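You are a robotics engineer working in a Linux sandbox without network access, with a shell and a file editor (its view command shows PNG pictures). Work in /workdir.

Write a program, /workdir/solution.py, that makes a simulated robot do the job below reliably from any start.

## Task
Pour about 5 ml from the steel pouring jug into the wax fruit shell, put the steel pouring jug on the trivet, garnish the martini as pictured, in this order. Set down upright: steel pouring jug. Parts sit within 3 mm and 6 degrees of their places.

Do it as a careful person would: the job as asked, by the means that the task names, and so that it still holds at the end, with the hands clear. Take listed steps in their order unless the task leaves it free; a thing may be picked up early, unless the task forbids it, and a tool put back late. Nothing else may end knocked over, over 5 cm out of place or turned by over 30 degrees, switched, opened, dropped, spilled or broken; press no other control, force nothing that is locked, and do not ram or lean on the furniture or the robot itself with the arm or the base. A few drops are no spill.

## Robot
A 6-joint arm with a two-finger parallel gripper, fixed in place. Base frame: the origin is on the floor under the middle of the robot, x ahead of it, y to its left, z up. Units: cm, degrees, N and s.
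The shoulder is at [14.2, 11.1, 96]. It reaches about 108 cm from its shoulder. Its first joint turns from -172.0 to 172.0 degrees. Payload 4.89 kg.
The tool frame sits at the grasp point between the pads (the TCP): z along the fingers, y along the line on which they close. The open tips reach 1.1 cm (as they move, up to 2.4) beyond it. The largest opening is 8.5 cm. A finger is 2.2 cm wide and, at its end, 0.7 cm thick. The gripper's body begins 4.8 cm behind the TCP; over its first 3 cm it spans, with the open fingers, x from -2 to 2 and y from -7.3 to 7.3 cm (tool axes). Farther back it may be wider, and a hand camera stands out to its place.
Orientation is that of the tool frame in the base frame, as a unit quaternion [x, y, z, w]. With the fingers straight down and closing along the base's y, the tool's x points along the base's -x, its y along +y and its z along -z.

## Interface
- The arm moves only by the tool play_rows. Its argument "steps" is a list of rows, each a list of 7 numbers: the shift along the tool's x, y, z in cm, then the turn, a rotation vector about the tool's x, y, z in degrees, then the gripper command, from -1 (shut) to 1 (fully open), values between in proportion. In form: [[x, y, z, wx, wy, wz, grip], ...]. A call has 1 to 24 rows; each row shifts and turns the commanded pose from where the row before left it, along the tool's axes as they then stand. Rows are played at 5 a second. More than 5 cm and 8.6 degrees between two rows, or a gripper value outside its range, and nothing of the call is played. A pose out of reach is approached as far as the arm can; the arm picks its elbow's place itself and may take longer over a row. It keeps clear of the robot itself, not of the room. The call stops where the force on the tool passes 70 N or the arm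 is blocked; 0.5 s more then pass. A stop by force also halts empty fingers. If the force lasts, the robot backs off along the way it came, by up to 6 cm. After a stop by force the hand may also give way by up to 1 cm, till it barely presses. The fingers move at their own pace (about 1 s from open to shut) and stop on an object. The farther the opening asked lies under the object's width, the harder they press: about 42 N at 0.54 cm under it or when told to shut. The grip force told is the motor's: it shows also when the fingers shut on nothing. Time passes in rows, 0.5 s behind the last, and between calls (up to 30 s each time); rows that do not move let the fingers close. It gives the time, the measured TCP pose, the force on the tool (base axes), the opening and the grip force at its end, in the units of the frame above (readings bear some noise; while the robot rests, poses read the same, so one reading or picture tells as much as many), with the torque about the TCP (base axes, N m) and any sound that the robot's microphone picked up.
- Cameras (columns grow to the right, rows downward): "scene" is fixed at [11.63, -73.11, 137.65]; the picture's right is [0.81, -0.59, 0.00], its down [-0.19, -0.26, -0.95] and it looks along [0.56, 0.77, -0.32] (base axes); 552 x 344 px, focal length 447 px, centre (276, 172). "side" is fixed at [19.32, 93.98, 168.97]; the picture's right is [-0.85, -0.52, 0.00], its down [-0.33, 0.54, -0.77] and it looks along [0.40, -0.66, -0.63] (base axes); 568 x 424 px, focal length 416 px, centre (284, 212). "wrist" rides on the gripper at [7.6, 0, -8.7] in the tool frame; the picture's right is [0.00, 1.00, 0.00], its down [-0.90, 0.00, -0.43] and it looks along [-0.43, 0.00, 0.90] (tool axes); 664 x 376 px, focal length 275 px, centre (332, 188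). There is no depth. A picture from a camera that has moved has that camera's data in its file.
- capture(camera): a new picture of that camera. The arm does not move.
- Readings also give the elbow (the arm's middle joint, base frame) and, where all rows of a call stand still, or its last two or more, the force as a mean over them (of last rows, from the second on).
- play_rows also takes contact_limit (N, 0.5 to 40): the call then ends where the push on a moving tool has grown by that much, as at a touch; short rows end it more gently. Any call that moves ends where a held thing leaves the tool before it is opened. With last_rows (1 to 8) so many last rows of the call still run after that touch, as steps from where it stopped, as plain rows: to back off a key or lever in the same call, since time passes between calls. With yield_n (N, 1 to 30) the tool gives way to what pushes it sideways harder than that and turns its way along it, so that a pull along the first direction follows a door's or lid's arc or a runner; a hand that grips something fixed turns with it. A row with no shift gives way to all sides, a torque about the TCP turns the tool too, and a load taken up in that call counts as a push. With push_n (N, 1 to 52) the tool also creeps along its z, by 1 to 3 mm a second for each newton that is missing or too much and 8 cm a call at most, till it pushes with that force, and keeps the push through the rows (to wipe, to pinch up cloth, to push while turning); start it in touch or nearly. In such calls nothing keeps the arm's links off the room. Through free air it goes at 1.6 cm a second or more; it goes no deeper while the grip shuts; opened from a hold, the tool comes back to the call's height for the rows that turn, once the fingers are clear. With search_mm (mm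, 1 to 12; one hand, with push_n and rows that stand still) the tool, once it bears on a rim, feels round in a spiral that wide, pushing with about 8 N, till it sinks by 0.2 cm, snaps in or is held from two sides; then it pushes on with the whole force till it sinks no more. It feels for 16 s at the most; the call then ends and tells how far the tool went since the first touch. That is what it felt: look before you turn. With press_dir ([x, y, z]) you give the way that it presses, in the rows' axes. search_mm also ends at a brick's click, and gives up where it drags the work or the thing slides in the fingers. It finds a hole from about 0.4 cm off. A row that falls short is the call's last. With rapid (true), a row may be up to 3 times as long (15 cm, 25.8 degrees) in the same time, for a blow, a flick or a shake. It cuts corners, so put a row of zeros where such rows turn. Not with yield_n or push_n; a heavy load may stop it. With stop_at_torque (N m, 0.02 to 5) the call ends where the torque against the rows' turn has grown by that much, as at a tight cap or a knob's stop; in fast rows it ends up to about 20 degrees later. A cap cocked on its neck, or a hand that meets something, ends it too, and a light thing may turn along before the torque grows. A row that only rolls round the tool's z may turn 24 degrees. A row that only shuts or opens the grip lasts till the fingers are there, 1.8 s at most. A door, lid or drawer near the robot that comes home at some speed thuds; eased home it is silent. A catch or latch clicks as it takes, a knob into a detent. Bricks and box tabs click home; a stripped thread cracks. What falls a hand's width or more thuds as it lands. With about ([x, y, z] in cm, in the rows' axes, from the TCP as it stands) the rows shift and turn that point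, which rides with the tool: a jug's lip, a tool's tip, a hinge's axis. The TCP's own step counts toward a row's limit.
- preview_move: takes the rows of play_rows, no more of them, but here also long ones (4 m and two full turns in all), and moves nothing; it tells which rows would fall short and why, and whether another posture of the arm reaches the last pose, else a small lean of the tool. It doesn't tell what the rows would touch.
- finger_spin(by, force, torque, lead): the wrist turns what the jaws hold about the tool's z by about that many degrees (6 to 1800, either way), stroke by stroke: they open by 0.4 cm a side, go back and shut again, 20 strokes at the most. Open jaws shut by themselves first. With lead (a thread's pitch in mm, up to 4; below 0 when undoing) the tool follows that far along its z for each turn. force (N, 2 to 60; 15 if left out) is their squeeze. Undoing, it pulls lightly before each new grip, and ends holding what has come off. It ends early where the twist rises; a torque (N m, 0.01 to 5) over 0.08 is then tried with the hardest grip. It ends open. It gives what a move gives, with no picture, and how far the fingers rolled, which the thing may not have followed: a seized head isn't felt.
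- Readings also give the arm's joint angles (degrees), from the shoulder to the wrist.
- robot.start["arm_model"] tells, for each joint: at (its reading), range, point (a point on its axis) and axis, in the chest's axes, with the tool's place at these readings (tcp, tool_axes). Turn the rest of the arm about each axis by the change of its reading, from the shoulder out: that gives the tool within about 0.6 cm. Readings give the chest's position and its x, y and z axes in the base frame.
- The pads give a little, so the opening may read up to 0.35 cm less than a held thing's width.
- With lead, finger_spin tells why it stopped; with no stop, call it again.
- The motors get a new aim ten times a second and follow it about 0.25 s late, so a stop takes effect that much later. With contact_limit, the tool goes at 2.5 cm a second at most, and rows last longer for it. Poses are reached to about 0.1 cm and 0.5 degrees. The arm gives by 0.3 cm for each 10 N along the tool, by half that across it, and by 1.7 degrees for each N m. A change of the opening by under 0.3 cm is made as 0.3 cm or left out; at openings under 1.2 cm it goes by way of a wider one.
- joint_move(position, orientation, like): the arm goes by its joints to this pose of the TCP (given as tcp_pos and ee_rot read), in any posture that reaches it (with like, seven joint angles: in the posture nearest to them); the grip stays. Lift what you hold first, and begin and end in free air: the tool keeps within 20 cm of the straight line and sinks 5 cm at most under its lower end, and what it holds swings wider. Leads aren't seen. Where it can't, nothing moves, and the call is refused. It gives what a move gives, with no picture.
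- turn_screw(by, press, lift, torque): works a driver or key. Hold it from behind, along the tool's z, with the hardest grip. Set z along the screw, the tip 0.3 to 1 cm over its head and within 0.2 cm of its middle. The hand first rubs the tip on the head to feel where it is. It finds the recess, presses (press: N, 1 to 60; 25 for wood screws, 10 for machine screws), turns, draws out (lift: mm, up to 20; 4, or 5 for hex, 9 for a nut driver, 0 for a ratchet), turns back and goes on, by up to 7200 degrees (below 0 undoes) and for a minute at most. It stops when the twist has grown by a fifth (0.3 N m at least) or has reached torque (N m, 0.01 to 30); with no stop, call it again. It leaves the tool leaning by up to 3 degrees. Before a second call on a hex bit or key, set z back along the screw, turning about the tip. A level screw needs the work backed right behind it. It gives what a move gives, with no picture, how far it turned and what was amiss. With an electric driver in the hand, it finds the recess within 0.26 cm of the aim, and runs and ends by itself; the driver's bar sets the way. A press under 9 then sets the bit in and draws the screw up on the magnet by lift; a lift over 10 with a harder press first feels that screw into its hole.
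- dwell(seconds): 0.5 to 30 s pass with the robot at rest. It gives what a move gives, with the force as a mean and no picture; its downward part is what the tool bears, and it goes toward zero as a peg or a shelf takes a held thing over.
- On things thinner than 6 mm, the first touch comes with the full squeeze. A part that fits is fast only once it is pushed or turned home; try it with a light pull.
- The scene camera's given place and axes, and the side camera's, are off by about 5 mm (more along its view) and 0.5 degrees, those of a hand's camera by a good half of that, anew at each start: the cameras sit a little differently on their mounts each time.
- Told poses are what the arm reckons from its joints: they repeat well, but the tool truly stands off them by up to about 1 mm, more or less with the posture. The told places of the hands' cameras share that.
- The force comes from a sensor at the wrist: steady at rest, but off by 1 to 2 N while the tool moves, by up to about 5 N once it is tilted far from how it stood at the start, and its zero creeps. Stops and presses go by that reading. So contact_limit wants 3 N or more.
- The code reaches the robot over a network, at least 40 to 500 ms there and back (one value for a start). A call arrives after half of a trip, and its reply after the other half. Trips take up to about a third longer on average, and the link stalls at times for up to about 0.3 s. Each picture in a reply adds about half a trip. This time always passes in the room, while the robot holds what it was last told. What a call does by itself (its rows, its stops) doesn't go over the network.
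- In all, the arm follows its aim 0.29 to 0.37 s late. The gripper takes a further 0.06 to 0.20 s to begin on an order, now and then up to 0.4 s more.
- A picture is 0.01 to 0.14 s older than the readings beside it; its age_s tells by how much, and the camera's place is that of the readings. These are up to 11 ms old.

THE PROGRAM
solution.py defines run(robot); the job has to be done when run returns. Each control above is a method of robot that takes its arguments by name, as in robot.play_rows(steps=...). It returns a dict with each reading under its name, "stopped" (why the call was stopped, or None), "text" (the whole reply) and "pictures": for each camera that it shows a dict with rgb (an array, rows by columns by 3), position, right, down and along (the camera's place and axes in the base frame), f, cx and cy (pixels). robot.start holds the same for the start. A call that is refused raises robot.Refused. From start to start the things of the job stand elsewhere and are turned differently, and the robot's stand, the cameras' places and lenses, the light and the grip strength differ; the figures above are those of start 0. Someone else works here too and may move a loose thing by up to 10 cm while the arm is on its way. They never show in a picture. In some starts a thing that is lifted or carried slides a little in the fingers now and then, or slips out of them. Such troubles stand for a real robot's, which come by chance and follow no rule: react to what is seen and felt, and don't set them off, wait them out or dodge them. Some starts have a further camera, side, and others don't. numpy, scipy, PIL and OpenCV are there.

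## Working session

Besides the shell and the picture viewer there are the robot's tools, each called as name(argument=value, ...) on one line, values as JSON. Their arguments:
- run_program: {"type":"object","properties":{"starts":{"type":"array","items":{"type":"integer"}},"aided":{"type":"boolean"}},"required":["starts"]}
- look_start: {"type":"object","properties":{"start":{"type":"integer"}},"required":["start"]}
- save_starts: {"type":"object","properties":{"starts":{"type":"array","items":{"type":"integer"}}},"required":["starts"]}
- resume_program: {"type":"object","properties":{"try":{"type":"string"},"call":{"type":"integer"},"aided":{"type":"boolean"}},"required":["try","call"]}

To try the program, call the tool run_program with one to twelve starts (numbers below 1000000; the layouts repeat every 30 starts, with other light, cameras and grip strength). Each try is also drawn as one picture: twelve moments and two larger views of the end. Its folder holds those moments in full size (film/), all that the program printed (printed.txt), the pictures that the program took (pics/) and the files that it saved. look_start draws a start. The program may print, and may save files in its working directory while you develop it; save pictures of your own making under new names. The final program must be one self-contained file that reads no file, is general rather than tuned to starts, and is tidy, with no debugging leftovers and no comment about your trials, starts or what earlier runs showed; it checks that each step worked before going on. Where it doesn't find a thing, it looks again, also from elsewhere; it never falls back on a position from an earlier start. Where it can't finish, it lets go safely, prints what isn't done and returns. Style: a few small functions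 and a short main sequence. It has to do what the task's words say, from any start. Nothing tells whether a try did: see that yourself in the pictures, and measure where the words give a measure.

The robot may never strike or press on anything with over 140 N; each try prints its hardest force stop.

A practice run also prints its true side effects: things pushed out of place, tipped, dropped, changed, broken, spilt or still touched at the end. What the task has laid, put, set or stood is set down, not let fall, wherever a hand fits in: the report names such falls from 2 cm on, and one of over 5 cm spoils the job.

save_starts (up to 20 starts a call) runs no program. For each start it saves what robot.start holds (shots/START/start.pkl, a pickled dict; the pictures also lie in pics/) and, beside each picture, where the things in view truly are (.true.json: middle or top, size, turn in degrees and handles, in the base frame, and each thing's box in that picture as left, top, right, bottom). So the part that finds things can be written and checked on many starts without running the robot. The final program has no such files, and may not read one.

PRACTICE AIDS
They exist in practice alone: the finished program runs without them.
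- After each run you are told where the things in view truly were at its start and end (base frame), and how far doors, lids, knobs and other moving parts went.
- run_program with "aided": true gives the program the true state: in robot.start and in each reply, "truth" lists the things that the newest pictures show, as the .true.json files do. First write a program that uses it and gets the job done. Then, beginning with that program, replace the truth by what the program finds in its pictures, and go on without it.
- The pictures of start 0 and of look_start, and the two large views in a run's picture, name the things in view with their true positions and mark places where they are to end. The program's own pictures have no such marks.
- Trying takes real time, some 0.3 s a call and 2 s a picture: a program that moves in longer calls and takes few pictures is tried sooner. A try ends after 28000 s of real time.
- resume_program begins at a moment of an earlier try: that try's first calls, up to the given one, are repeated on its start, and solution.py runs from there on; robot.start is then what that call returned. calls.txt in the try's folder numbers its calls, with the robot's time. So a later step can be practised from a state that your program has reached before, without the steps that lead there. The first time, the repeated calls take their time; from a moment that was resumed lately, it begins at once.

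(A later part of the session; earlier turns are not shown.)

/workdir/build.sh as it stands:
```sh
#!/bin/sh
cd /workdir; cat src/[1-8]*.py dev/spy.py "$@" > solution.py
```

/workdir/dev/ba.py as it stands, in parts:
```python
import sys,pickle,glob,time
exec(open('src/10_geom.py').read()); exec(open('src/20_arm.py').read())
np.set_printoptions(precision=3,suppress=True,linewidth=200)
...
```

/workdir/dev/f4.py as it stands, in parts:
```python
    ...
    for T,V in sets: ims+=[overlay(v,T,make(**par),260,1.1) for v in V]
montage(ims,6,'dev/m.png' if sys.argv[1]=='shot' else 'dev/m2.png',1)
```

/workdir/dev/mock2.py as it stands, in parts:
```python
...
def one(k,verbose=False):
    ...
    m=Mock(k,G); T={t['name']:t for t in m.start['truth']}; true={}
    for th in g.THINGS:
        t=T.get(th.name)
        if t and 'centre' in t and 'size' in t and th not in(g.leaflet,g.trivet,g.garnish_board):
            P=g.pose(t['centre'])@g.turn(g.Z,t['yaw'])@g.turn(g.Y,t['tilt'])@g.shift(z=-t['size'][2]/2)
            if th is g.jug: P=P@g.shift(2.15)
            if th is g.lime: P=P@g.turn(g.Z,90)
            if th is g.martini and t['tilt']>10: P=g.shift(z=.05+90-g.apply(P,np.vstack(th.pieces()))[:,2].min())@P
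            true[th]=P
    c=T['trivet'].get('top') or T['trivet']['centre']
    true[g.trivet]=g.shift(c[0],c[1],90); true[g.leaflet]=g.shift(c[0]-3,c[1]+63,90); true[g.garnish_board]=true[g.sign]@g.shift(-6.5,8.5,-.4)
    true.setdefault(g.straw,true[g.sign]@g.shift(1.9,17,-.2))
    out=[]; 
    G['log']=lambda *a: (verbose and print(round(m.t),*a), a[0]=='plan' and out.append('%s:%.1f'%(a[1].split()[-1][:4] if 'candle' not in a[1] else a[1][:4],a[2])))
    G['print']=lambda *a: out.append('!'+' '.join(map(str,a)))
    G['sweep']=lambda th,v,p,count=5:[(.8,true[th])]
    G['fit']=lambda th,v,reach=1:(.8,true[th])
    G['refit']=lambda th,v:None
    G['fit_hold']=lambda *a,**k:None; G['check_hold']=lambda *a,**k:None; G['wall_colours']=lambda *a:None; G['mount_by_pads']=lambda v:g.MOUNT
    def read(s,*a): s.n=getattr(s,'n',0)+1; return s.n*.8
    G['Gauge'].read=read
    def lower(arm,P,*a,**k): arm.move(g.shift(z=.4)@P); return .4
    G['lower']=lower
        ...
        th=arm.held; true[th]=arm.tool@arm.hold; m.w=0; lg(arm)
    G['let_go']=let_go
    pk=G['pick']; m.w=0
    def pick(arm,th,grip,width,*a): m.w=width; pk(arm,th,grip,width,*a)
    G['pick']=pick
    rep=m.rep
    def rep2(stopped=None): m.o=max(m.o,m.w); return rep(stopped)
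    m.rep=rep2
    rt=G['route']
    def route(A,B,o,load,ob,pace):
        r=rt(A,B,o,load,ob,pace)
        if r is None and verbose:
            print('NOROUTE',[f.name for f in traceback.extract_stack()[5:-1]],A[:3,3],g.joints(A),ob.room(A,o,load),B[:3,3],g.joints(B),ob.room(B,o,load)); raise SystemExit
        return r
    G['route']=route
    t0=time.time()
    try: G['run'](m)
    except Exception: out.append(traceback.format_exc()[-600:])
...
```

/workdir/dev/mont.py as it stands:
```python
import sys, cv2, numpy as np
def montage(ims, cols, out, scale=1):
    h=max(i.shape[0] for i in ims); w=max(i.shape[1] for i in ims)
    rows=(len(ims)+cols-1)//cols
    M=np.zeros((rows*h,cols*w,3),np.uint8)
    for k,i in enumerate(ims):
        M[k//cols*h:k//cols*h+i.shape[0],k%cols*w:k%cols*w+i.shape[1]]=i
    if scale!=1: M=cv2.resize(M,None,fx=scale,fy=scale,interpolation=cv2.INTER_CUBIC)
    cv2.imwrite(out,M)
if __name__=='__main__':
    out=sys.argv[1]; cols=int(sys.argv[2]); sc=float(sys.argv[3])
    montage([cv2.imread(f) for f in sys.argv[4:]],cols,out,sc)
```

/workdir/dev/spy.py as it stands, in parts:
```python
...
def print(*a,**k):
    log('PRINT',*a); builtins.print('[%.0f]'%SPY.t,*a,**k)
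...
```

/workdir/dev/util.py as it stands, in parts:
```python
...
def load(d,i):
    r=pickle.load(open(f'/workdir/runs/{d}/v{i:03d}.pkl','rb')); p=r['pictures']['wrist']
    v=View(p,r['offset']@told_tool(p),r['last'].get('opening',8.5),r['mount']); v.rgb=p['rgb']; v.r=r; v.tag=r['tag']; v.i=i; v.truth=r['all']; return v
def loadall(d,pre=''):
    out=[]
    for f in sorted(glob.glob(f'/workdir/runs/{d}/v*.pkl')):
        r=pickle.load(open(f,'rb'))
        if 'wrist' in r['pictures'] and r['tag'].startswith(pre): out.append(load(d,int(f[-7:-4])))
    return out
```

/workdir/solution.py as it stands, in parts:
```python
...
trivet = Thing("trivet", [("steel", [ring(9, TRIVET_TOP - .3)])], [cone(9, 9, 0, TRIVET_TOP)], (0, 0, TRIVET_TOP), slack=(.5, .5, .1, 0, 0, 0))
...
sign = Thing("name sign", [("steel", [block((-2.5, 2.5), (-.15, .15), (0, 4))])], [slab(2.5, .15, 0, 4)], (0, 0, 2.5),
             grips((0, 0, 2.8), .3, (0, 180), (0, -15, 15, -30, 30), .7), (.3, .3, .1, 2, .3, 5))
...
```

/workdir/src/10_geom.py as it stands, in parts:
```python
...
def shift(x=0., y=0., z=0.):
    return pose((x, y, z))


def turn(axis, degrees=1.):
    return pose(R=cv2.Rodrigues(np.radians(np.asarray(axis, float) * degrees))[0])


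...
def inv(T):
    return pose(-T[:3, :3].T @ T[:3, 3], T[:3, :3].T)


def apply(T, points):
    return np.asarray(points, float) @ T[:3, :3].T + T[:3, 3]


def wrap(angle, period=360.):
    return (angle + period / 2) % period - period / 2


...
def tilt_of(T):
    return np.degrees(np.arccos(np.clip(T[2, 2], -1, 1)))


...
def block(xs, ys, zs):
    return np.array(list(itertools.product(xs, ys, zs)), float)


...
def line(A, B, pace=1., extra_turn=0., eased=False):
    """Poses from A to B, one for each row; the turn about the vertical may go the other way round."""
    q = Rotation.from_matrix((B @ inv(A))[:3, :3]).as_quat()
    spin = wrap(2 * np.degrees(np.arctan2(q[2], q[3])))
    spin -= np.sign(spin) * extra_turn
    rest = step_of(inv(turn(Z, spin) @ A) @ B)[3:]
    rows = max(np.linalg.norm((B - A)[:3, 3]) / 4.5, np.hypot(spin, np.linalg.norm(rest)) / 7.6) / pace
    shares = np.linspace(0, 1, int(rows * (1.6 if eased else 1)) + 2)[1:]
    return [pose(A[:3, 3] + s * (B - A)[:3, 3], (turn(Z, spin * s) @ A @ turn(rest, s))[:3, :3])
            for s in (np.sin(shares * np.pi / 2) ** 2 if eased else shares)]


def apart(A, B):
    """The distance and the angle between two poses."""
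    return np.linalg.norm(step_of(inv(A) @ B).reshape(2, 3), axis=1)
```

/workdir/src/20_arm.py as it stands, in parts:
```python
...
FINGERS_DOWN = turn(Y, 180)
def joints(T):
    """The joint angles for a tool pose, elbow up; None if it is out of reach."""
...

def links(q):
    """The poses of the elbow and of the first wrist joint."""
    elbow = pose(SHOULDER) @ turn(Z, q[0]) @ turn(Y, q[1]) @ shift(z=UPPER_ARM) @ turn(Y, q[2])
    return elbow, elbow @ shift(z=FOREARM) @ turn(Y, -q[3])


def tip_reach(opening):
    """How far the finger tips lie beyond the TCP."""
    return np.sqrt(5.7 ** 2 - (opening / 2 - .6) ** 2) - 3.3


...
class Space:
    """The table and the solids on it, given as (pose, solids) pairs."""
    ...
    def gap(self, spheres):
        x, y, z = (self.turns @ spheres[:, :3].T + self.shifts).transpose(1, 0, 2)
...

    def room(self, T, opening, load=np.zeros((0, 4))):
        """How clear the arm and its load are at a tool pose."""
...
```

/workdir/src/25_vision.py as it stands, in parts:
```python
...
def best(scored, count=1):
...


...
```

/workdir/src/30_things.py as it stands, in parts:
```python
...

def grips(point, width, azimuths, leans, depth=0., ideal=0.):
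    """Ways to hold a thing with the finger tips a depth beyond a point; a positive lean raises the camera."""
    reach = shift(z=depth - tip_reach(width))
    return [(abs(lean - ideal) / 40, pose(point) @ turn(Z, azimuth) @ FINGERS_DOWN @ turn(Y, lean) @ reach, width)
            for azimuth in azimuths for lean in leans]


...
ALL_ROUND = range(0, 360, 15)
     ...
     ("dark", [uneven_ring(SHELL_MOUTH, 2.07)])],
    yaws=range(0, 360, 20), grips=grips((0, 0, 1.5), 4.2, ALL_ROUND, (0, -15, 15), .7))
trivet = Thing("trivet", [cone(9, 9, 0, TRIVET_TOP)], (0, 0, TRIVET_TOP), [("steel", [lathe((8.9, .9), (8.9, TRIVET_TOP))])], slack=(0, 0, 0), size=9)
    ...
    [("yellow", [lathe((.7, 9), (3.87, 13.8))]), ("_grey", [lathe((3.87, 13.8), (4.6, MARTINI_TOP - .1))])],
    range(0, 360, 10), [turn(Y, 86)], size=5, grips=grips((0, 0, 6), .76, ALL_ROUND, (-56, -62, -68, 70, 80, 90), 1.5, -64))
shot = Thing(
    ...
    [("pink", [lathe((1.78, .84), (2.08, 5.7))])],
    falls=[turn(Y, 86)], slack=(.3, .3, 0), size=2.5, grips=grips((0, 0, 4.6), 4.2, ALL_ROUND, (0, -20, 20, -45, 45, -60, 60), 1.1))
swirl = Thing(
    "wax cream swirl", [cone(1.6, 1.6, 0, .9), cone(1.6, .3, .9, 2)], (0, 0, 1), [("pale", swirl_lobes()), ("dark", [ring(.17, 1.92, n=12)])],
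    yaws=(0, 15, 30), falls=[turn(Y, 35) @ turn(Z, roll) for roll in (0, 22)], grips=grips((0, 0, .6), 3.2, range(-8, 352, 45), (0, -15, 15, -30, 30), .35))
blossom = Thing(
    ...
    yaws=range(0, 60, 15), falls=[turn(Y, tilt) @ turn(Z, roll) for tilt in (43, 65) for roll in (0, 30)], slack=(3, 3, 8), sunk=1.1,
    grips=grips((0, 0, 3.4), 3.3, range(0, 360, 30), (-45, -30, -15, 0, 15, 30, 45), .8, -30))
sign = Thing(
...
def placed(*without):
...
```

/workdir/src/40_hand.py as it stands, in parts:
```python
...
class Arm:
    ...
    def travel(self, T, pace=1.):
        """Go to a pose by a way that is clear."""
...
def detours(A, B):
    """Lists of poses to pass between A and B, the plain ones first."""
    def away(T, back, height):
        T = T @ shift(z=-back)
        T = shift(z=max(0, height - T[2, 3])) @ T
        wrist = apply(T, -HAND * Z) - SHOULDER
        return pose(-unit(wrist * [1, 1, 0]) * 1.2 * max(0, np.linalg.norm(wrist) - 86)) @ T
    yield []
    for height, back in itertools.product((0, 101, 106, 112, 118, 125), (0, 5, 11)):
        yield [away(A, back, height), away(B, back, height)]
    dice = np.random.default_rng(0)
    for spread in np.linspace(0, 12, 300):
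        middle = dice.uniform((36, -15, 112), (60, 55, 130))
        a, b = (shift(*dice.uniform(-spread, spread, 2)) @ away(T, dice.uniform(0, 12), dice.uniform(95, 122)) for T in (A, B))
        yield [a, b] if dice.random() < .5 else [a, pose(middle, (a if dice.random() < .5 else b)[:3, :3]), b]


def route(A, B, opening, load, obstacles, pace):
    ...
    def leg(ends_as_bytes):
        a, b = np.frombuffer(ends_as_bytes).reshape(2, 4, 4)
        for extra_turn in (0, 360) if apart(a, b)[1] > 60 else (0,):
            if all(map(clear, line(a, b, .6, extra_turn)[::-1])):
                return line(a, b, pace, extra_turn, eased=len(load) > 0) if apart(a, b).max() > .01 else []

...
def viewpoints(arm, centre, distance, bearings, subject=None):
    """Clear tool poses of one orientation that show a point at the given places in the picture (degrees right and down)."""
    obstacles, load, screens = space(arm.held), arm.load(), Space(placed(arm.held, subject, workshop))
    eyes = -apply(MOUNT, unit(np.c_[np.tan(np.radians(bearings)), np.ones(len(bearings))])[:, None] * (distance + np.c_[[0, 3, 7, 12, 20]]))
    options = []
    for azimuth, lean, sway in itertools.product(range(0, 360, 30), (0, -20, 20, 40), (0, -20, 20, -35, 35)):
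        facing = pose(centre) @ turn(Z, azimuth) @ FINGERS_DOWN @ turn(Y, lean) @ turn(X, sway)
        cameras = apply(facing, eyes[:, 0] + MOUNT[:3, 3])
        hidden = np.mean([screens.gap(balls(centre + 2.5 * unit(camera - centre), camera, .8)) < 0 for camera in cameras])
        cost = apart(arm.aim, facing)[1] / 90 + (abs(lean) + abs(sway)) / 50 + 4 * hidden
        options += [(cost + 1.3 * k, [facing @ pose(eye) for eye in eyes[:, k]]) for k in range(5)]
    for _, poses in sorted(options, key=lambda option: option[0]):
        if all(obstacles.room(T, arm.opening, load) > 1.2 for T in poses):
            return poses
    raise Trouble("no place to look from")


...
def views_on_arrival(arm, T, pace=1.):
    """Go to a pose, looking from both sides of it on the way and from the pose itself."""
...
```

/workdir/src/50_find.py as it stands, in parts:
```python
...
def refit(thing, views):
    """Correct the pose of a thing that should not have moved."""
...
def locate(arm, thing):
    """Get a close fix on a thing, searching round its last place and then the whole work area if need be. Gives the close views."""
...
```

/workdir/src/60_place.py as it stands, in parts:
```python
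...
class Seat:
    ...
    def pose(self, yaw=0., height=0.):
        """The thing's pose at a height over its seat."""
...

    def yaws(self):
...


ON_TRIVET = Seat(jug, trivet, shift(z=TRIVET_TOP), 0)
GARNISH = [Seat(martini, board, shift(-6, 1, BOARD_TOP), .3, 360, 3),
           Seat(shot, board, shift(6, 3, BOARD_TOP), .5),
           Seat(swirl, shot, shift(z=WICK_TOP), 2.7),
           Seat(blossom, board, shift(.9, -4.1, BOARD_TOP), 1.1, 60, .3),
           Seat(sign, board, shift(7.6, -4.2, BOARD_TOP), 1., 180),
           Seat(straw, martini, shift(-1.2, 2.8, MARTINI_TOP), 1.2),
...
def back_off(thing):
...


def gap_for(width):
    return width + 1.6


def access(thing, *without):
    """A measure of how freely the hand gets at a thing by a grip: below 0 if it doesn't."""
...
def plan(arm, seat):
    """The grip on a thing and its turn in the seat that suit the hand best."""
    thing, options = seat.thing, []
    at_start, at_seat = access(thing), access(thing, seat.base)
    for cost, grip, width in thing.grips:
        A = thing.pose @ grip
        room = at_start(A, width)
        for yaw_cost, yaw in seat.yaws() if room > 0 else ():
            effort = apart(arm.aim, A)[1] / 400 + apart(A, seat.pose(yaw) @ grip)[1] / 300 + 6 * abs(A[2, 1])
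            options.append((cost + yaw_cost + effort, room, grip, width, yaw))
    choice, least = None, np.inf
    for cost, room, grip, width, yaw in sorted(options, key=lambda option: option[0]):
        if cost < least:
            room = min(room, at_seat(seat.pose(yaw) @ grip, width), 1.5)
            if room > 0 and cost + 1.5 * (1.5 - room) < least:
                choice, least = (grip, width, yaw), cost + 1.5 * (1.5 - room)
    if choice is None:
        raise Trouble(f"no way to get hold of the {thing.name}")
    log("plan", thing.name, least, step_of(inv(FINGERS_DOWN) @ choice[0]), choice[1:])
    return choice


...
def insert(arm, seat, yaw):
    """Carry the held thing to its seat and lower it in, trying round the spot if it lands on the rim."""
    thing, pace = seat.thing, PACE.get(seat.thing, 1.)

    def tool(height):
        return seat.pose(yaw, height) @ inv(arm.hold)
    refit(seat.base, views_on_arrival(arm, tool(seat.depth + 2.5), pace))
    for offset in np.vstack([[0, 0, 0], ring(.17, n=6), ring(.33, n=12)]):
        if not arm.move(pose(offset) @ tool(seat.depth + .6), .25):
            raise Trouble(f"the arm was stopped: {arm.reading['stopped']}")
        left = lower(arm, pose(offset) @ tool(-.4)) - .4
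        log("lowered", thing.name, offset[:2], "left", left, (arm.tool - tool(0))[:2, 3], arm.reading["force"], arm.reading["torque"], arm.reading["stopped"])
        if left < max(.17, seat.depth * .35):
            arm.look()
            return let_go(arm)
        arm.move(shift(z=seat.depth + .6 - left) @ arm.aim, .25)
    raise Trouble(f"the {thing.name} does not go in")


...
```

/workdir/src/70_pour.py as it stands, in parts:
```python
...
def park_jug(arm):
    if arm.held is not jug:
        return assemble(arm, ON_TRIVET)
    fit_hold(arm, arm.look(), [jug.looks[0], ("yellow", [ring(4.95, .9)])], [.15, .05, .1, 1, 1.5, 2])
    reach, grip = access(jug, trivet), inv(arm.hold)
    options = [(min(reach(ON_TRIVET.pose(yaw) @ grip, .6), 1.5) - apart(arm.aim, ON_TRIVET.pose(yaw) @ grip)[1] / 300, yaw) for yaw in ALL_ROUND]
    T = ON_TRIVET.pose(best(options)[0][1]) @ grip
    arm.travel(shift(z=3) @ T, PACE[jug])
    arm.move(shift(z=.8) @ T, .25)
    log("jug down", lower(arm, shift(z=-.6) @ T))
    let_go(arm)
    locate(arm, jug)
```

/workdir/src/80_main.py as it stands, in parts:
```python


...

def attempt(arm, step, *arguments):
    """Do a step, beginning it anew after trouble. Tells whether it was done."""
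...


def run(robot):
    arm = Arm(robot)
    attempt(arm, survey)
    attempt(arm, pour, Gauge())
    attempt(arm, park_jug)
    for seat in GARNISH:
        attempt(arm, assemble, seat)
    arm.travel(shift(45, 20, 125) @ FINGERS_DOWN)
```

```bash
cd /workdir && python - <<'E'
s=open('src/10_geom.py').read()
s=s.replace('''    spin = wrap(2 * np.degrees(np.arctan2(q[2], q[3])))
    spin -= np.sign(spin) * extra_turn
''','''    spin = wrap(2 * np.degrees(np.arctan2(q[2], q[3]))) + extra_turn
''')
open('src/10_geom.py','w').write(s)
s=open('src/20_arm.py').read()
s=s.replace('''def links(q):''','''def effort(A, B):
    """How far the joints turn between two tool poses, in whole turns."""
    a, b = joints(A), joints(B)
    return 1. if a is None or b is None else abs(a - b).max() / 360


def links(q):''')
open('src/20_arm.py','w').write(s)
s=open('src/40_hand.py').read()
s=s.replace("for extra_turn in (0, 360) if apart(a, b)[1] > 60 else (0,):","for extra_turn in (0, 360, -360) if effort(a, b) > .3 else (0,):")
s=s.replace("cost = apart(arm.aim, facing)[1] / 90 + (abs","cost = 3 * effort(arm.aim, facing @ pose(eyes[0, 0])) + (abs")
open('src/40_hand.py','w').write(s)
s=open('src/60_place.py').read()
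s=s.replace('''            effort = apart(arm.aim, A)[1] / 400 + apart(A, seat.pose(yaw) @ grip)[1] / 300 + 6 * abs(A[2, 1])
            options.append((cost + yaw_cost + effort, room, grip, width, yaw))''','''            way = effort(arm.aim, A) + 1.5 * effort(A, seat.pose(yaw) @ grip)
            options.append((cost + yaw_cost + way + 6 * abs(A[2, 1]), room, grip, width, yaw))''')
open('src/60_place.py','w').write(s)
s=open('src/70_pour.py').read()
s=s.replace("apart(arm.aim, ON_TRIVET.pose(yaw) @ grip)[1] / 300","effort(arm.aim, ON_TRIVET.pose(yaw) @ grip)")
open('src/70_pour.py','w').write(s)
E
OMP_NUM_THREADS=1 timeout 580 python dev/mock2.py | cut -c1-260
```

```text
start 0 t 416 pics 146 cpu 12 mart:1.1 shot:0.3 swir:0.2 blos:1.1 sign:1.8 stra:0.1 slic:0.5 !no way to get hold of the wax fruit shell !no way to get hold of the wax fruit shell !no way to get hold of the wax fruit shell
start 1 t 389 pics 148 cpu 12 mart:2.2 shot:0.1 swir:0.2 blos:0.5 sign:2.0 stra:0.2 slic:0.4 !no way to get hold of the wax fruit shell !no way to get hold of the wax fruit shell !no way to get hold of the wax fruit shell
start 2 t 407 pics 149 cpu 13 mart:1.8 shot:0.3 swir:0.7 blos:0.5 sign:1.7 stra:0.1 slic:0.4 !no way to get hold of the wax fruit shell !no way to get hold of the wax fruit shell !no way to get hold of the wax fruit shell
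start 3 t 376 pics 141 cpu 13 mart:0.5 shot:0.2 !no way to get hold of the wax cream swirl !no way to get hold of the wax cream swirl !no way to get hold of the wax cream swirl blos:3.1 sign:1.1 stra:0.1 slic:0.3 !no way to get hold of the wax fruit shell !no 
start 4 t 378 pics 148 cpu 9 mart:5.1 shot:1.7 swir:0.4 blos:4.3 sign:1.9 stra:0.2 slic:0.4 !no way to get hold of the wax fruit shell !no way to get hold of the wax fruit shell !no way to get hold of the wax fruit shell
start 5 t 383 pics 145 cpu 8 mart:0.6 shot:0.1 swir:0.2 blos:0.4 sign:1.7 stra:0.1 slic:0.2 !no way to get hold of the wax fruit shell !no way to get hold of the wax fruit shell !no way to get hold of the wax fruit shell
start 6 t 381 pics 149 cpu 9 mart:0.7 shot:0.1 swir:0.7 blos:0.4 sign:1.8 stra:0.2 slic:0.4 !no way to get hold of the wax fruit shell !no way to get hold of the wax fruit shell !no way to get hold of the wax fruit shell
start 7 t 305 pics 128 cpu 22 !no place to look from !no place to look from !no place to look from !no room to pour !no room to pour !no room to pour jug:1.3 !no place to look from !no place to look from !no place to look from shot:0.4 !no clear way for the ar
start 8 t 359 pics 139 cpu 12 mart:1.0 !no way to get hold of the shot glass candle !no way to get hold of the shot glass candle !no way to get hold of the shot glass candle !no way to get hold of the wax cream swirl !no way to get hold of the wax cream swirl 
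start 9 t 409 pics 148 cpu 14 mart:3.5 shot:0.2 swir:0.3 blos:0.9 sign:1.8 stra:0.1 slic:0.5 !no way to get hold of the wax fruit shell !no way to get hold of the wax fruit shell !no way to get hold of the wax fruit shell
start 10 t 361 pics 143 cpu 13 mart:0.9 shot:0.2 swir:0.3 !no way to get hold of the wax jasmine blossom !no way to get hold of the wax jasmine blossom !no way to get hold of the wax jasmine blossom sign:2.0 stra:0.1 slic:0.4 !no way to get hold of the wax fru
start 11 t 360 pics 143 cpu 15 mart:0.6 shot:0.2 !no way to get hold of the wax cream swirl !no way to get hold of the wax cream swirl !no way to get hold of the wax cream swirl blos:0.3 sign:1.2 stra:0.2 slic:0.4 !no way to get hold of the wax fruit shell !no
start 12 t 375 pics 142 cpu 13 mart:0.6 shot:0.2 !no way to get hold of the wax cream swirl !no way to get hold of the wax cream swirl !no way to get hold of the wax cream swirl blos:1.6 sign:1.3 stra:0.2 slic:0.4 !no way to get hold of the wax fruit shell !no
start 13 t 374 pics 141 cpu 13 mart:1.1 shot:0.2 !no way to get hold of the wax cream swirl !no way to get hold of the wax cream swirl !no way to get hold of the wax cream swirl blos:0.5 sign:1.3 stra:0.2 slic:0.5 !no way to get hold of the wax fruit shell !no
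start 14 t 386 pics 144 cpu 15 mart:0.8 shot:0.4 swir:0.3 !no way to get hold of the wax jasmine blossom !no way to get hold of the wax jasmine blossom !no way to get hold of the wax jasmine blossom sign:1.9 stra:0.2 slic:0.5 !no way to get hold of the wax fru
start 15 t 371 pics 144 cpu 13 mart:2.4 shot:0.2 !no way to get hold of the wax cream swirl !no way to get hold of the wax cream swirl !no way to get hold of the wax cream swirl blos:1.7 sign:1.0 stra:0.2 slic:0.6 !no way to get hold of the wax fruit shell !no
start 16 t 383 pics 146 cpu 13 mart:1.2 shot:0.2 swir:0.2 blos:0.9 sign:1.7 stra:0.1 slic:0.5 !no way to get hold of the wax fruit shell !no way to get hold of the wax fruit shell !no way to get hold of the wax fruit shell
start 17 t 386 pics 145 cpu 13 mart:4.0 shot:0.2 !no way to get hold of the wax cream swirl !no way to get hold of the wax cream swirl !no way to get hold of the wax cream swirl blos:0.8 sign:1.0 stra:0.1 slic:0.6 !no way to get hold of the wax fruit shell !no
start 18 t 409 pics 146 cpu 14 mart:1.3 shot:0.1 swir:0.5 blos:2.1 sign:1.6 stra:0.2 slic:0.4 !no way to get hold of the wax fruit shell !no way to get hold of the wax fruit shell !no way to get hold of the wax fruit shell
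start 19 t 381 pics 148 cpu 13 mart:0.7 shot:0.2 swir:1.9 blos:0.5 sign:1.9 stra:0.1 slic:0.5 !no way to get hold of the wax fruit shell !no way to get hold of the wax fruit shell !no way to get hold of the wax fruit shell
start 20 t 412 pics 148 cpu 15 mart:1.1 shot:0.2 swir:0.2 blos:0.2 sign:2.2 stra:0.2 slic:0.5 !no way to get hold of the wax fruit shell !no way to get hold of the wax fruit shell !no way to get hold of the wax fruit shell
start 21 t 377 pics 147 cpu 13 mart:1.2 shot:0.2 swir:0.2 blos:0.8 sign:1.6 stra:0.2 slic:0.6 !no way to get hold of the wax fruit shell !no way to get hold of the wax fruit shell !no way to get hold of the wax fruit shell
start 22 t 364 pics 143 cpu 13 mart:0.8 shot:0.2 swir:0.3 !no way to get hold of the wax jasmine blossom !no way to get hold of the wax jasmine blossom !no way to get hold of the wax jasmine blossom sign:1.7 stra:0.2 slic:0.3 !no way to get hold of the wax fru
start 23 t 374 pics 145 cpu 14 mart:1.2 shot:0.1 swir:1.7 !no way to get hold of the wax jasmine blossom !no way to get hold of the wax jasmine blossom !no way to get hold of the wax jasmine blossom sign:1.9 stra:0.1 slic:0.6 !no way to get hold of the wax fru
start 24 t 333 pics 138 cpu 13 mart:0.8 shot:0.3 !no way to get hold of the wax cream swirl !no way to get hold of the wax cream swirl !no way to get hold of the wax cream swirl !no way to get hold of the wax jasmine blossom !no way to get hold of the wax jasm
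start 25 t 365 pics 141 cpu 12 mart:1.1 !no way to get hold of the shot glass candle !no way to get hold of the shot glass candle !no way to get hold of the shot glass candle !no way to get hold of the wax cream swirl !no way to get hold of the wax cream swirl
start 26 t 360 pics 136 cpu 14 mart:0.9 !no way to get hold of the shot glass candle !no way to get hold of the shot glass candle !no way to get hold of the shot glass candle !no way to get hold of the wax cream swirl !no way to get hold of the wax cream swirl
start 27 t 349 pics 139 cpu 32 !no place to look from !no place to look from !no place to look from !no room to pour !no room to pour !no room to pour jug:1.0 !no place to look from !no place to look from !no place to look from shot:0.2 swir:0.3 !no way to get
start 28 t 381 pics 142 cpu 10 mart:1.2 shot:0.2 swir:0.2 !no way to get hold of the wax jasmine blossom !no way to get hold of the wax jasmine blossom !no way to get hold of the wax jasmine blossom sign:2.1 stra:0.1 slic:0.5 !no way to get hold of the wax fru
start 29 t 337 pics 139 cpu 9 mart:1.6 shot:0.2 !no way to get hold of the wax cream swirl !no way to get hold of the wax cream swirl !no way to get hold of the wax cream swirl !no way to get hold of the wax jasmine blossom !no way to get hold of the wax jasmi
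```

```bash
cd /workdir && sed -i 's/grips=grips((0, 0, 1.5), 4.2, ALL_ROUND, (0, -15, 15), .7))/grips=grips((0, 0, 1.5), 4.2, ALL_ROUND, (0, -10, 10), .3))/' src/30_things.py && cat > dev/g2.py <<'E'
exec(open('dev/util.py').read())
log=lambda *a:None
P={}
for d in sorted(glob.glob('runs/016_*')):
    A=loadall(d[5:]); T=A[-1].truth; k=int(d.split('start')[1]); P[k]={}
    for v in A: v.held=None
    for th in (martini,shot,swirl,blossom):
        V=[v for v in A if v.tag==th.name]; t=T[th.name]
        if not V or t['tilt']<10: continue
        c=np.array(t['centre']); R=[]
        th.pose=pose(c)@inv(pose(th.middle)); s,Q=fit(th,V,6 if th is martini else 1.5); th.pose=Q; s,Q=fit(th,V); th.pose=None
        mid=apply(Q,[0,0,t['size'][2]/2]); Q=pose(c-mid)@Q
        P[k][th.name]=Q; print(k,th.name[:12],round(s,2),(c-mid).round(1),round(tilt_of(Q)),t['tilt'],end=' | ')
    print()
pickle.dump(P,open('dev/lying.pkl','wb'))
E
python dev/g2.py; python - <<'E'
s=open('/workdir/dev/mock2.py').read()
s=s.replace("            true[th]=P\n","            true[th]=pickle.load(open('/workdir/dev/lying.pkl','rb')).get(k,{}).get(th.name,P)\n")
s=s.replace("out.append('!'+' '.join(map(str,a)))","(lambda x: x in out or out.append(x))('!'+' '.join(map(str,a)).replace('no way to get hold of the','HOLD'))")
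open('/workdir/dev/mock2.py','w').write(s)
E
OMP_NUM_THREADS=1 timeout 580 python dev/mock2.py 4 7 9 17 20 26 25 5 12 23 3 10 | cut -c1-260
```

```text
10 wax jasmine  0.55 [ 0.  0. -0.] 64 65 | 
12 wax cream sw 0.8 [-0.   0.2 -0.1] 32 34 | 12 wax jasmine  0.55 [-0.1  0.2 -0.1] 42 43 | 
17 martini cand 0.6 [ 0.2 -0.1 -0. ] 86 86 | 17 wax cream sw 0.86 [ 0.1  0.  -0. ] 40 41 | 
20 martini cand 0.63 [-0.1 -0.2 -0.1] 86 86 | 
23 wax cream sw 0.82 [-0.2  0.1 -0.1] 42 43 | 23 wax jasmine  0.67 [-0.2  0.  -0. ] 65 65 | 
25 shot glass c 0.62 [ 0.  -0.  -0.1] 85 86 | 25 wax jasmine  0.54 [-0.1  0.  -0.1] 43 43 | 
26 shot glass c 0.73 [ 0.1 -0.  -0.2] 86 86 | 26 wax cream sw 0.82 [-0.  -0.  -0.1] 31 33 | 26 wax jasmine  0.72 [ 0.  0. -0.] 65 65 | 
3 wax jasmine  0.66 [-0.   0.1 -0. ] 42 43 | 
4 martini cand 0.67 [ 0.  -0.4 -0.1] 85 86 | 4 shot glass c 0.78 [ 0.  -0.1 -0.1] 87 86 | 4 wax jasmine  0.61 [ 0.1 -0.  -0.3] 42 43 | 

7 martini cand 0.59 [ 0.1 -0.2 -0.1] 86 86 | 7 wax cream sw 0.66 [-0.1  0.  -0.1] 28 31 | 7 wax jasmine  0.47 [-0.  -0.1  0.1] 64 65 | 
9 martini cand 0.68 [ 0.  -0.1 -0. ] 86 86 | 9 wax jasmine  0.63 [-0.1  0.  -0.1] 42 43 | 
start 4 t 325 pics 134 cpu 9 mart:5.8 !HOLD shot glass candle !HOLD wax cream swirl !HOLD wax jasmine blossom sign:0.2 stra:0.2 !HOLD wax lime slice shel:0.4
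start 7 t 328 pics 129 cpu 22 !no place to look from !no room to pour jug:1.3 shot:0.4 !no clear way for the arm shot:0.3 shot:0.3 !HOLD wax cream swirl blos:2.0 sign:0.5 !HOLD striped wax straw !HOLD wax fruit shell
start 9 t 335 pics 138 cpu 24 !no place to look from !no room to pour jug:1.2 !no clear way for the arm jug:1.0 jug:1.0 shot:0.2 swir:0.2 !HOLD wax jasmine blossom sign:1.8 !HOLD striped wax straw !HOLD wax lime slice !HOLD wax fruit shell
start 17 t 446 pics 154 cpu 7 mart:2.5 shot:0.1 swir:1.9 blos:0.7 sign:1.7 stra:0.1 slic:0.6 shel:0.3
start 20 t 433 pics 154 cpu 10 mart:2.2 shot:0.2 swir:0.3 blos:0.6 sign:2.2 stra:0.2 slic:0.5 shel:0.3
start 26 t 429 pics 145 cpu 11 mart:0.9 shot:1.6 !HOLD wax cream swirl blos:2.2 sign:1.1 stra:0.1 slic:0.4 shel:0.3
start 25 t 405 pics 147 cpu 9 mart:1.1 shot:2.1 swir:0.5 !HOLD wax jasmine blossom sign:1.8 stra:0.2 slic:0.6 shel:0.3
start 5 t 413 pics 150 cpu 7 mart:0.6 shot:0.1 swir:0.2 blos:0.4 sign:1.7 stra:0.1 slic:0.2 shel:0.2
start 12 t 360 pics 143 cpu 6 mart:0.7 shot:0.2 !HOLD wax cream swirl !HOLD wax jasmine blossom sign:1.0 stra:0.2 slic:0.4 shel:0.2
start 23 t 429 pics 155 cpu 9 mart:1.2 shot:0.1 swir:3.5 blos:3.6 sign:1.9 stra:0.2 slic:0.4 shel:0.4
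start 3 t 380 pics 141 cpu 8 mart:0.5 shot:0.2 !HOLD wax cream swirl !HOLD wax jasmine blossom sign:1.2 stra:0.1 slic:0.3 shel:0.3
start 10 t 413 pics 150 cpu 8 mart:0.9 shot:0.2 swir:0.3 blos:4.5 sign:1.7 stra:0.1 slic:0.4 shel:0.3
```

```bash
cd /workdir && cat > dev/g3.py <<'E'
exec(open('dev/util.py').read())
ims=[]
for k,tags in ((3,('wax cream swirl','wax jasmine blossom')),(12,('wax cream swirl','wax jasmine blossom')),(4,('shot glass candle','wax jasmine blossom')),(26,('wax cream swirl',)),(25,('wax jasmine blossom',)),(9,('wax jasmine blossom',))):
    A=loadall(f'016_start{k}')
    for t in tags:
        v=[v for v in A if v.tag==t][1]; im=v.rgb[:250,132:532,::-1].copy(); cv2.putText(im,f'{k} {t[-7:]}',(5,18),0,.6,(0,0,255),2); ims.append(im)
montage(ims,3,'dev/m.png',1)
E
python dev/g3.py
```

```text
(no output)
```

View /workdir/dev/m.png

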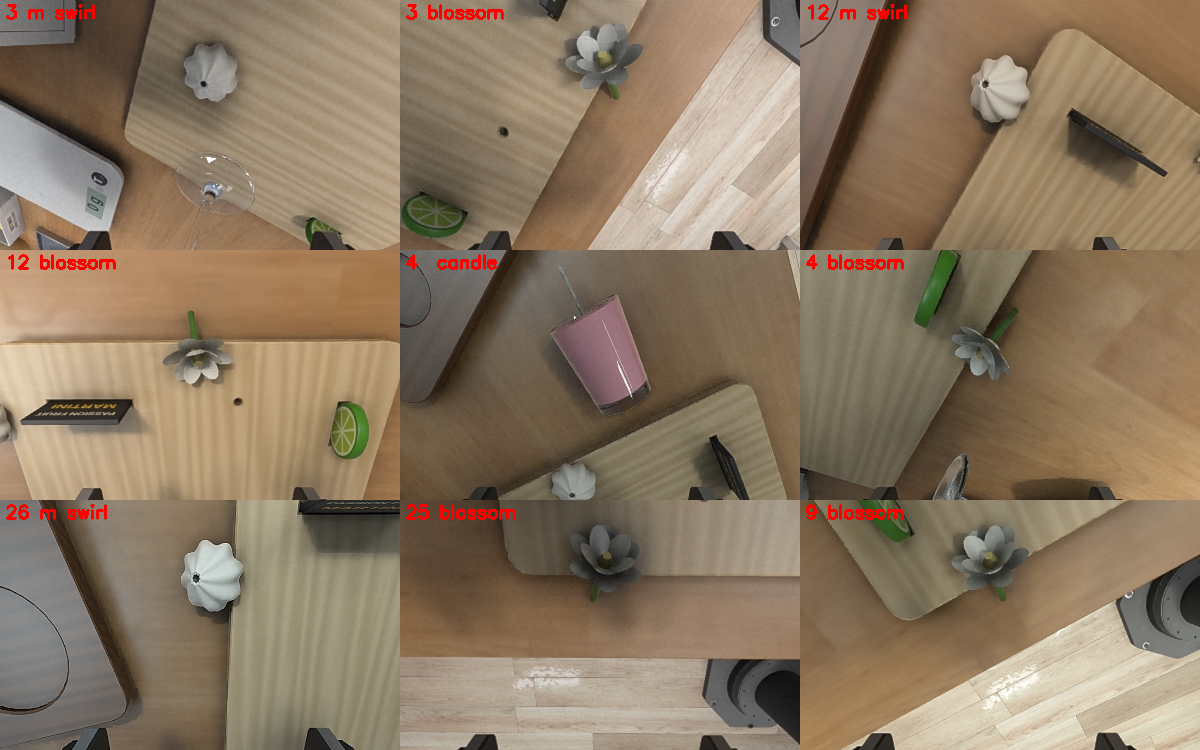

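```bash
cd /workdir && python - <<'E'
s=open('/workdir/dev/mock2.py').read()
s=s.replace("    rt=G['route']\n","""    pl=G['plan']; seen=set()
    def plan(arm,seat):
        try: return pl(arm,seat)
        except G['Trouble']:
            th=seat.thing
            if th.name not in seen and os.environ.get('WHY'):
                seen.add(th.name); R=[]
                for c,Gp,w in th.grips:
                    A=th.pose@Gp
                    if abs(A[2,1])>.3: continue
                    r=[(g.Space(g.placed(th)).room(P,o),i,P,o) for i,(P,o) in enumerate([(A,w),(A,w+1.6),(A@g.back_off(th),w+1.6),(g.shift(z=3)@A,w+1.6)])]
                    R.append((min(r,key=lambda x:x[0]),Gp,w))
                (r,i,P,o),Gp,w=max(R,key=lambda x:x[0][0])
                who=min([(g.Space([(t.pose,t.solids)],0).room(P,o),t.name) for t in g.THINGS if t is not th and t.pose is not None]+[(g.Space([]).room(P,o),'table')])
                out.append('\\n   WHY %s best %.2f stage %d %s seat %.2f tilt %d'%(th.name,r,i,who[1],max(g.access(th,seat.base)(seat.pose(y)@Gp,w) for _,y in seat.yaws()),g.tilt_of(Gp@g.FINGERS_DOWN)))
            raise
    G['plan']=plan
    rt=G['route']
""")
open('/workdir/dev/mock2.py','w').write(s)
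E
WHY=1 OMP_NUM_THREADS=1 timeout 580 python dev/mock2.py 4 9 26 25 12 3 | grep -o "^start [0-9]*\|WHY[^!]*"; python dev/mock2.py 9 -v | grep -v "^[0-9]* \(sweep\|inspect\)" | head -5
```

```text
start 4
WHY shot glass candle best -1.28 stage 0 martini candle seat 2.73 tilt 59 
WHY wax cream swirl best 0.23 stage 0 garnish board seat -1.00 tilt 0 
WHY wax jasmine blossom best -0.19 stage 1 wax lime slice seat 3.83 tilt 45 
WHY wax lime slice best 0.04 stage 1 wax jasmine blossom seat 2.40 tilt 29 
start 9
WHY wax jasmine blossom best -0.06 stage 0 garnish board seat 3.95 tilt 44 
WHY striped wax straw best 3.58 stage 0 garnish board seat -1.00 tilt 0 
WHY wax lime slice best 0.98 stage 0 garnish board seat -1.00 tilt 0 
WHY wax fruit shell best 1.23 stage 0 table seat -1.00 tilt 0 
start 26
WHY wax cream swirl best -0.11 stage 0 garnish board seat -1.00 tilt 30 
start 25
WHY wax jasmine blossom best -0.06 stage 0 garnish board seat 3.02 tilt 45 
start 12
WHY wax cream swirl best 0.09 stage 0 garnish board seat -1.00 tilt 30 
WHY wax jasmine blossom best -0.05 stage 0 garnish board seat 3.44 tilt 45 
start 3
WHY wax cream swirl best 0.05 stage 0 garnish board seat -1.00 tilt 14 
WHY wax jasmine blossom best 0.02 stage 0 garnish board seat 3.44 tilt 45 
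125 plan steel pouring jug 1.2297074820331315 [  3.66   3.56 -14.23 -35.67  14.05 133.12] (0.6, 0)
134 gripped steel pouring jug [ 0.  0.  0. -0. -0. -0.] 0.6 30 [0, 0, 0]
136 lifted 0.6 30 [0, 0, 0]
NOROUTE ['assemble', 'insert', 'views_on_arrival', 'views_from', 'travel'] [ 54.37 -17.52 106.78] [-47.38   5.32  96.02  84.6   64.73  54.84] -1.3 [ 72.84 -35.94 108.53] [-47.9   32.04  61.55  93.07  60.    88.96] -0.5542857142857143
```

```bash
cd /workdir && python - <<'E'
s=open('src/30_things.py').read()
s=s.replace('''def grips(point, width, azimuths, leans, depth=0., ideal=0.):
    """Ways to hold a thing with the finger tips a depth beyond a point; a positive lean raises the camera."""
    reach = shift(z=depth - tip_reach(width))
    return [(abs(lean - ideal) / 40, pose(point) @ turn(Z, azimuth) @ FINGERS_DOWN @ turn(Y, lean) @ reach, width)
            for azimuth in azimuths for lean in leans]''','''def grips(point, width, azimuths, leans, *depths, ideal=0.):
    """Ways to hold a thing with the finger tips a depth beyond a point, deep ones preferred; a positive lean raises the camera."""
    return [(abs(lean - ideal) / 40 + 3 * (max(depths) - depth),
             pose(point) @ turn(Z, azimuth) @ FINGERS_DOWN @ turn(Y, lean) @ shift(z=depth - tip_reach(width)), width)
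            for azimuth in azimuths for lean in leans for depth in depths]''')
s=s.replace("1.5, -64))","1.5, ideal=-64))")
s=s.replace("(0, -20, 20, -45, 45, -60, 60), 1.1))","(0, -20, 20, -45, 45, -60, 60, 72, 82), 1.1))")
s=s.replace("grips((0, 0, .6), 3.2, range(-8, 352, 45), (0, -15, 15, -30, 30), .35))","grips((0, 0, .6), 3.3, ALL_ROUND, (0, -10, 10, -20, 20), .35, .1))")
s=s.replace("grips((0, 0, 3.4), 3.3, range(0, 360, 30), (-45, -30, -15, 0, 15, 30, 45), .8, -30))","grips((0, 0, 3.45), 3.5, ALL_ROUND, range(-60, 61, 15), .8, .5, ideal=-20))")
open('src/30_things.py','w').write(s)
s=open('src/40_hand.py').read()
s=s.replace("(0, -20, 20, 40), (0, -20, 20, -35, 35)","(0, -20, 20, -40, 40), (0, -20, 20, -35, 35)")
open('src/40_hand.py','w').write(s)
s=open('src/60_place.py').read()
s=s.replace("    return width + 1.6\n","    return width + (1.2 if width > 2 else 1.7)\n")
open('src/60_place.py','w').write(s)
E
WHY=1 OMP_NUM_THREADS=1 timeout 580 python dev/mock2.py 4 7 9 17 20 26 25 5 12 23 3 10 27 | cut -c1-200
```

```text
start 4 t 359 pics 143 cpu 15 mart:5.8 
   WHY shot glass candle best -0.56 stage 3 martini candle seat -1.00 tilt 81 !HOLD shot glass candle 
   WHY wax cream swirl best 0.48 stage 0 garnish board seat -1.00 tilt 0 !HOLD wax cream swirl blos:4.6 sign:0.3 stra:0.2 slic:0.5 shel:0.5
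start 7 t 434 pics 150 cpu 13 mart:10.2 shot:0.4 swir:0.4 blos:2.2 sign:1.9 stra:0.1 slic:0.7 shel:0.7
start 9 t 445 pics 153 cpu 9 mart:5.1 shot:0.2 swir:0.3 blos:2.2 sign:1.8 stra:0.1 slic:0.4 shel:0.2
start 17 t 437 pics 154 cpu 9 mart:2.5 shot:0.1 swir:0.3 blos:0.9 sign:1.8 stra:0.1 slic:0.6 shel:0.3
start 20 t 423 pics 154 cpu 10 mart:2.2 shot:0.2 swir:0.2 blos:0.5 sign:1.8 stra:0.2 slic:0.5 shel:0.3
start 26 t 425 pics 146 cpu 10 mart:0.9 shot:1.6 
   WHY wax cream swirl best -0.48 stage 2 martini candle seat -1.00 tilt 19 !HOLD wax cream swirl blos:0.7 sign:1.1 stra:0.1 slic:0.6 shel:0.3
start 25 t 429 pics 151 cpu 7 mart:1.1 shot:2.0 swir:0.3 blos:3.0 sign:1.9 stra:0.1 slic:0.4 shel:0.3
start 5 t 409 pics 151 cpu 10 mart:0.6 shot:0.1 swir:0.2 blos:0.7 sign:1.7 stra:0.1 slic:0.2 shel:0.2
start 12 t 389 pics 147 cpu 7 mart:0.7 shot:0.2 
   WHY wax cream swirl best -1.98 stage 2 martini candle seat -1.00 tilt 19 !HOLD wax cream swirl blos:1.7 sign:1.3 stra:0.2 slic:0.4 shel:0.2
start 23 t 436 pics 154 cpu 8 mart:1.2 shot:0.1 swir:2.4 blos:2.1 sign:1.9 stra:0.1 slic:0.6 shel:0.7
start 3 t 410 pics 149 cpu 7 mart:0.5 shot:0.2 swir:1.3 blos:1.2 sign:1.7 stra:0.1 slic:0.3 shel:0.2
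start 10 t 418 pics 150 cpu 10 mart:0.9 shot:0.2 swir:0.3 blos:1.1 sign:2.0 stra:0.1 slic:0.4 shel:0.3
start 27 t 392 pics 136 cpu 13 mart:3.2 shot:0.2 swir:0.2 blos:7.7 !no clear way for the arm stra:0.2 slic:0.5 shel:1.0
```

```bash
cd /workdir && python - <<'E'
s=open('src/60_place.py').read()
s=s.replace('''    refit(seat.base, views_on_arrival(arm, tool(seat.depth + 2.5), pace))
''','''    if seat.depth:
        refit(seat.base, views_on_arrival(arm, tool(seat.depth + 2.5), pace))
    else:
        arm.travel(tool(2.5), pace)
''').replace("if left < max(.17, seat.depth * .35):","if left < max(.17, seat.depth * .35) or not seat.depth:")
s+='''

def stand_up(arm, thing):
    """Stand a fallen thing on the freest part of the table, where it is easy to take again."""
    if tilt_of(thing.pose) > 15 and locate(arm, thing):
        others = Space(placed(thing), 0)
        places = [(others.gap(np.r_[apply(trivet.pose, place + 3 * Z), 0][None]), place) for place in block((-27, -22), range(0, 40, 4), [0])]
        seat = Seat(thing, trivet, pose(best(places)[0][1]), 0)
        grip, width, yaw = plan(arm, seat)
        pick(arm, thing, grip, width)
        insert(arm, seat, yaw)
'''
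open('src/60_place.py','w').write(s)
s=open('src/80_main.py').read()
s=s.replace("    for seat in GARNISH:\n","    for thing in shot, swirl:\n        attempt(arm, stand_up, thing)\n    for seat in GARNISH:\n")
open('src/80_main.py','w').write(s)
E
WHY=1 OMP_NUM_THREADS=1 timeout 580 python dev/mock2.py 4 7 26 12 23 | cut -c1-200;  python dev/mock2.py 27 -v | tail -5
```

```text
start 4 t 435 pics 159 cpu 9 shot:1.6 mart:6.1 shot:0.3 swir:0.1 blos:4.6 sign:1.9 stra:0.2 slic:0.4 shel:0.5
start 7 t 468 pics 159 cpu 10 swir:0.6 mart:10.2 shot:0.4 swir:0.2 blos:2.1 sign:1.9 stra:0.1 slic:0.7 shel:0.7
start 26 t 494 pics 169 cpu 11 shot:1.0 swir:0.8 mart:1.2 shot:0.2 swir:0.2 blos:1.1 sign:1.8 stra:0.2 slic:0.6 shel:0.3
start 12 t 431 pics 160 cpu 8 swir:0.7 mart:0.6 shot:0.2 swir:0.2 blos:1.7 sign:2.0 stra:0.2 slic:0.4 shel:0.2
start 23 t 468 pics 161 cpu 10 swir:2.5 mart:1.2 shot:0.1 swir:0.3 blos:2.1 sign:1.9 stra:0.1 slic:0.6 shel:0.7
246 plan wax jasmine blossom 7.727090166875296 [   1.49    0.4    -4.34   83.33   10.97 -144.33] (3.5, 45)
255 gripped wax jasmine blossom [ 0. -0.  0.  0. -0.  0.] 3.5 30 [0, 0, 0]
257 lifted 3.5 30 [0, 0, 0]
280 lowered wax jasmine blossom [0. 0.] left 0.0 [-0.  0.] [0, 0, 0] [0, 0, 0] None
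NOROUTE ['locate', 'inspect', 'views_from', 'travel'] [71.72 19.32 97.04] [-7.77 50.03 49.34 48.22 52.83 25.96] 0.09374806920390477 [66.82 33.54 96.41] [ 25.17  41.69  58.33  81.76 111.59  -4.89] 1.8259709044337753
```

```bash
cd /workdir && python - <<'E'
s=open('src/40_hand.py').read()
a=s.index("    for spread in np.linspace(0, 12, 300):"); b=s.index("def route(")
s=s[:a]+'''    for spread in np.linspace(0, 12, 400):
        first, last = (away(T, dice.choice((0, 3, 6, 12)), 0) for T in (A, B))
        a, b = (shift(*dice.uniform(-spread, spread, 2)) @ away(T, dice.uniform(0, 8), dice.uniform(95, 122)) for T in (first, last))
        middle = pose(dice.uniform((36, -15, 112), (60, 55, 130)), (a if dice.random() < .5 else b)[:3, :3])
        yield [first, a, b, last] if dice.random() < .5 else [first, a, middle, b, last]


'''+s[b:]
open('src/40_hand.py','w').write(s)
E
WHY=1 OMP_NUM_THREADS=1 timeout 580 python dev/mock2.py 27 24 | cut -c1-200; ./build.sh; python -c "
import runpy; runpy.run_path('solution.py')"
```

```text
start 27 t 329 pics 108 cpu 13 mart:3.2 shot:0.2 swir:0.2 blos:7.7 !no clear way for the arm shel:1.0
start 24 t 447 pics 161 cpu 10 swir:1.3 mart:0.6 shot:0.1 swir:0.3 blos:4.6 sign:1.7 stra:0.2 slic:0.6 shel:0.7
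```

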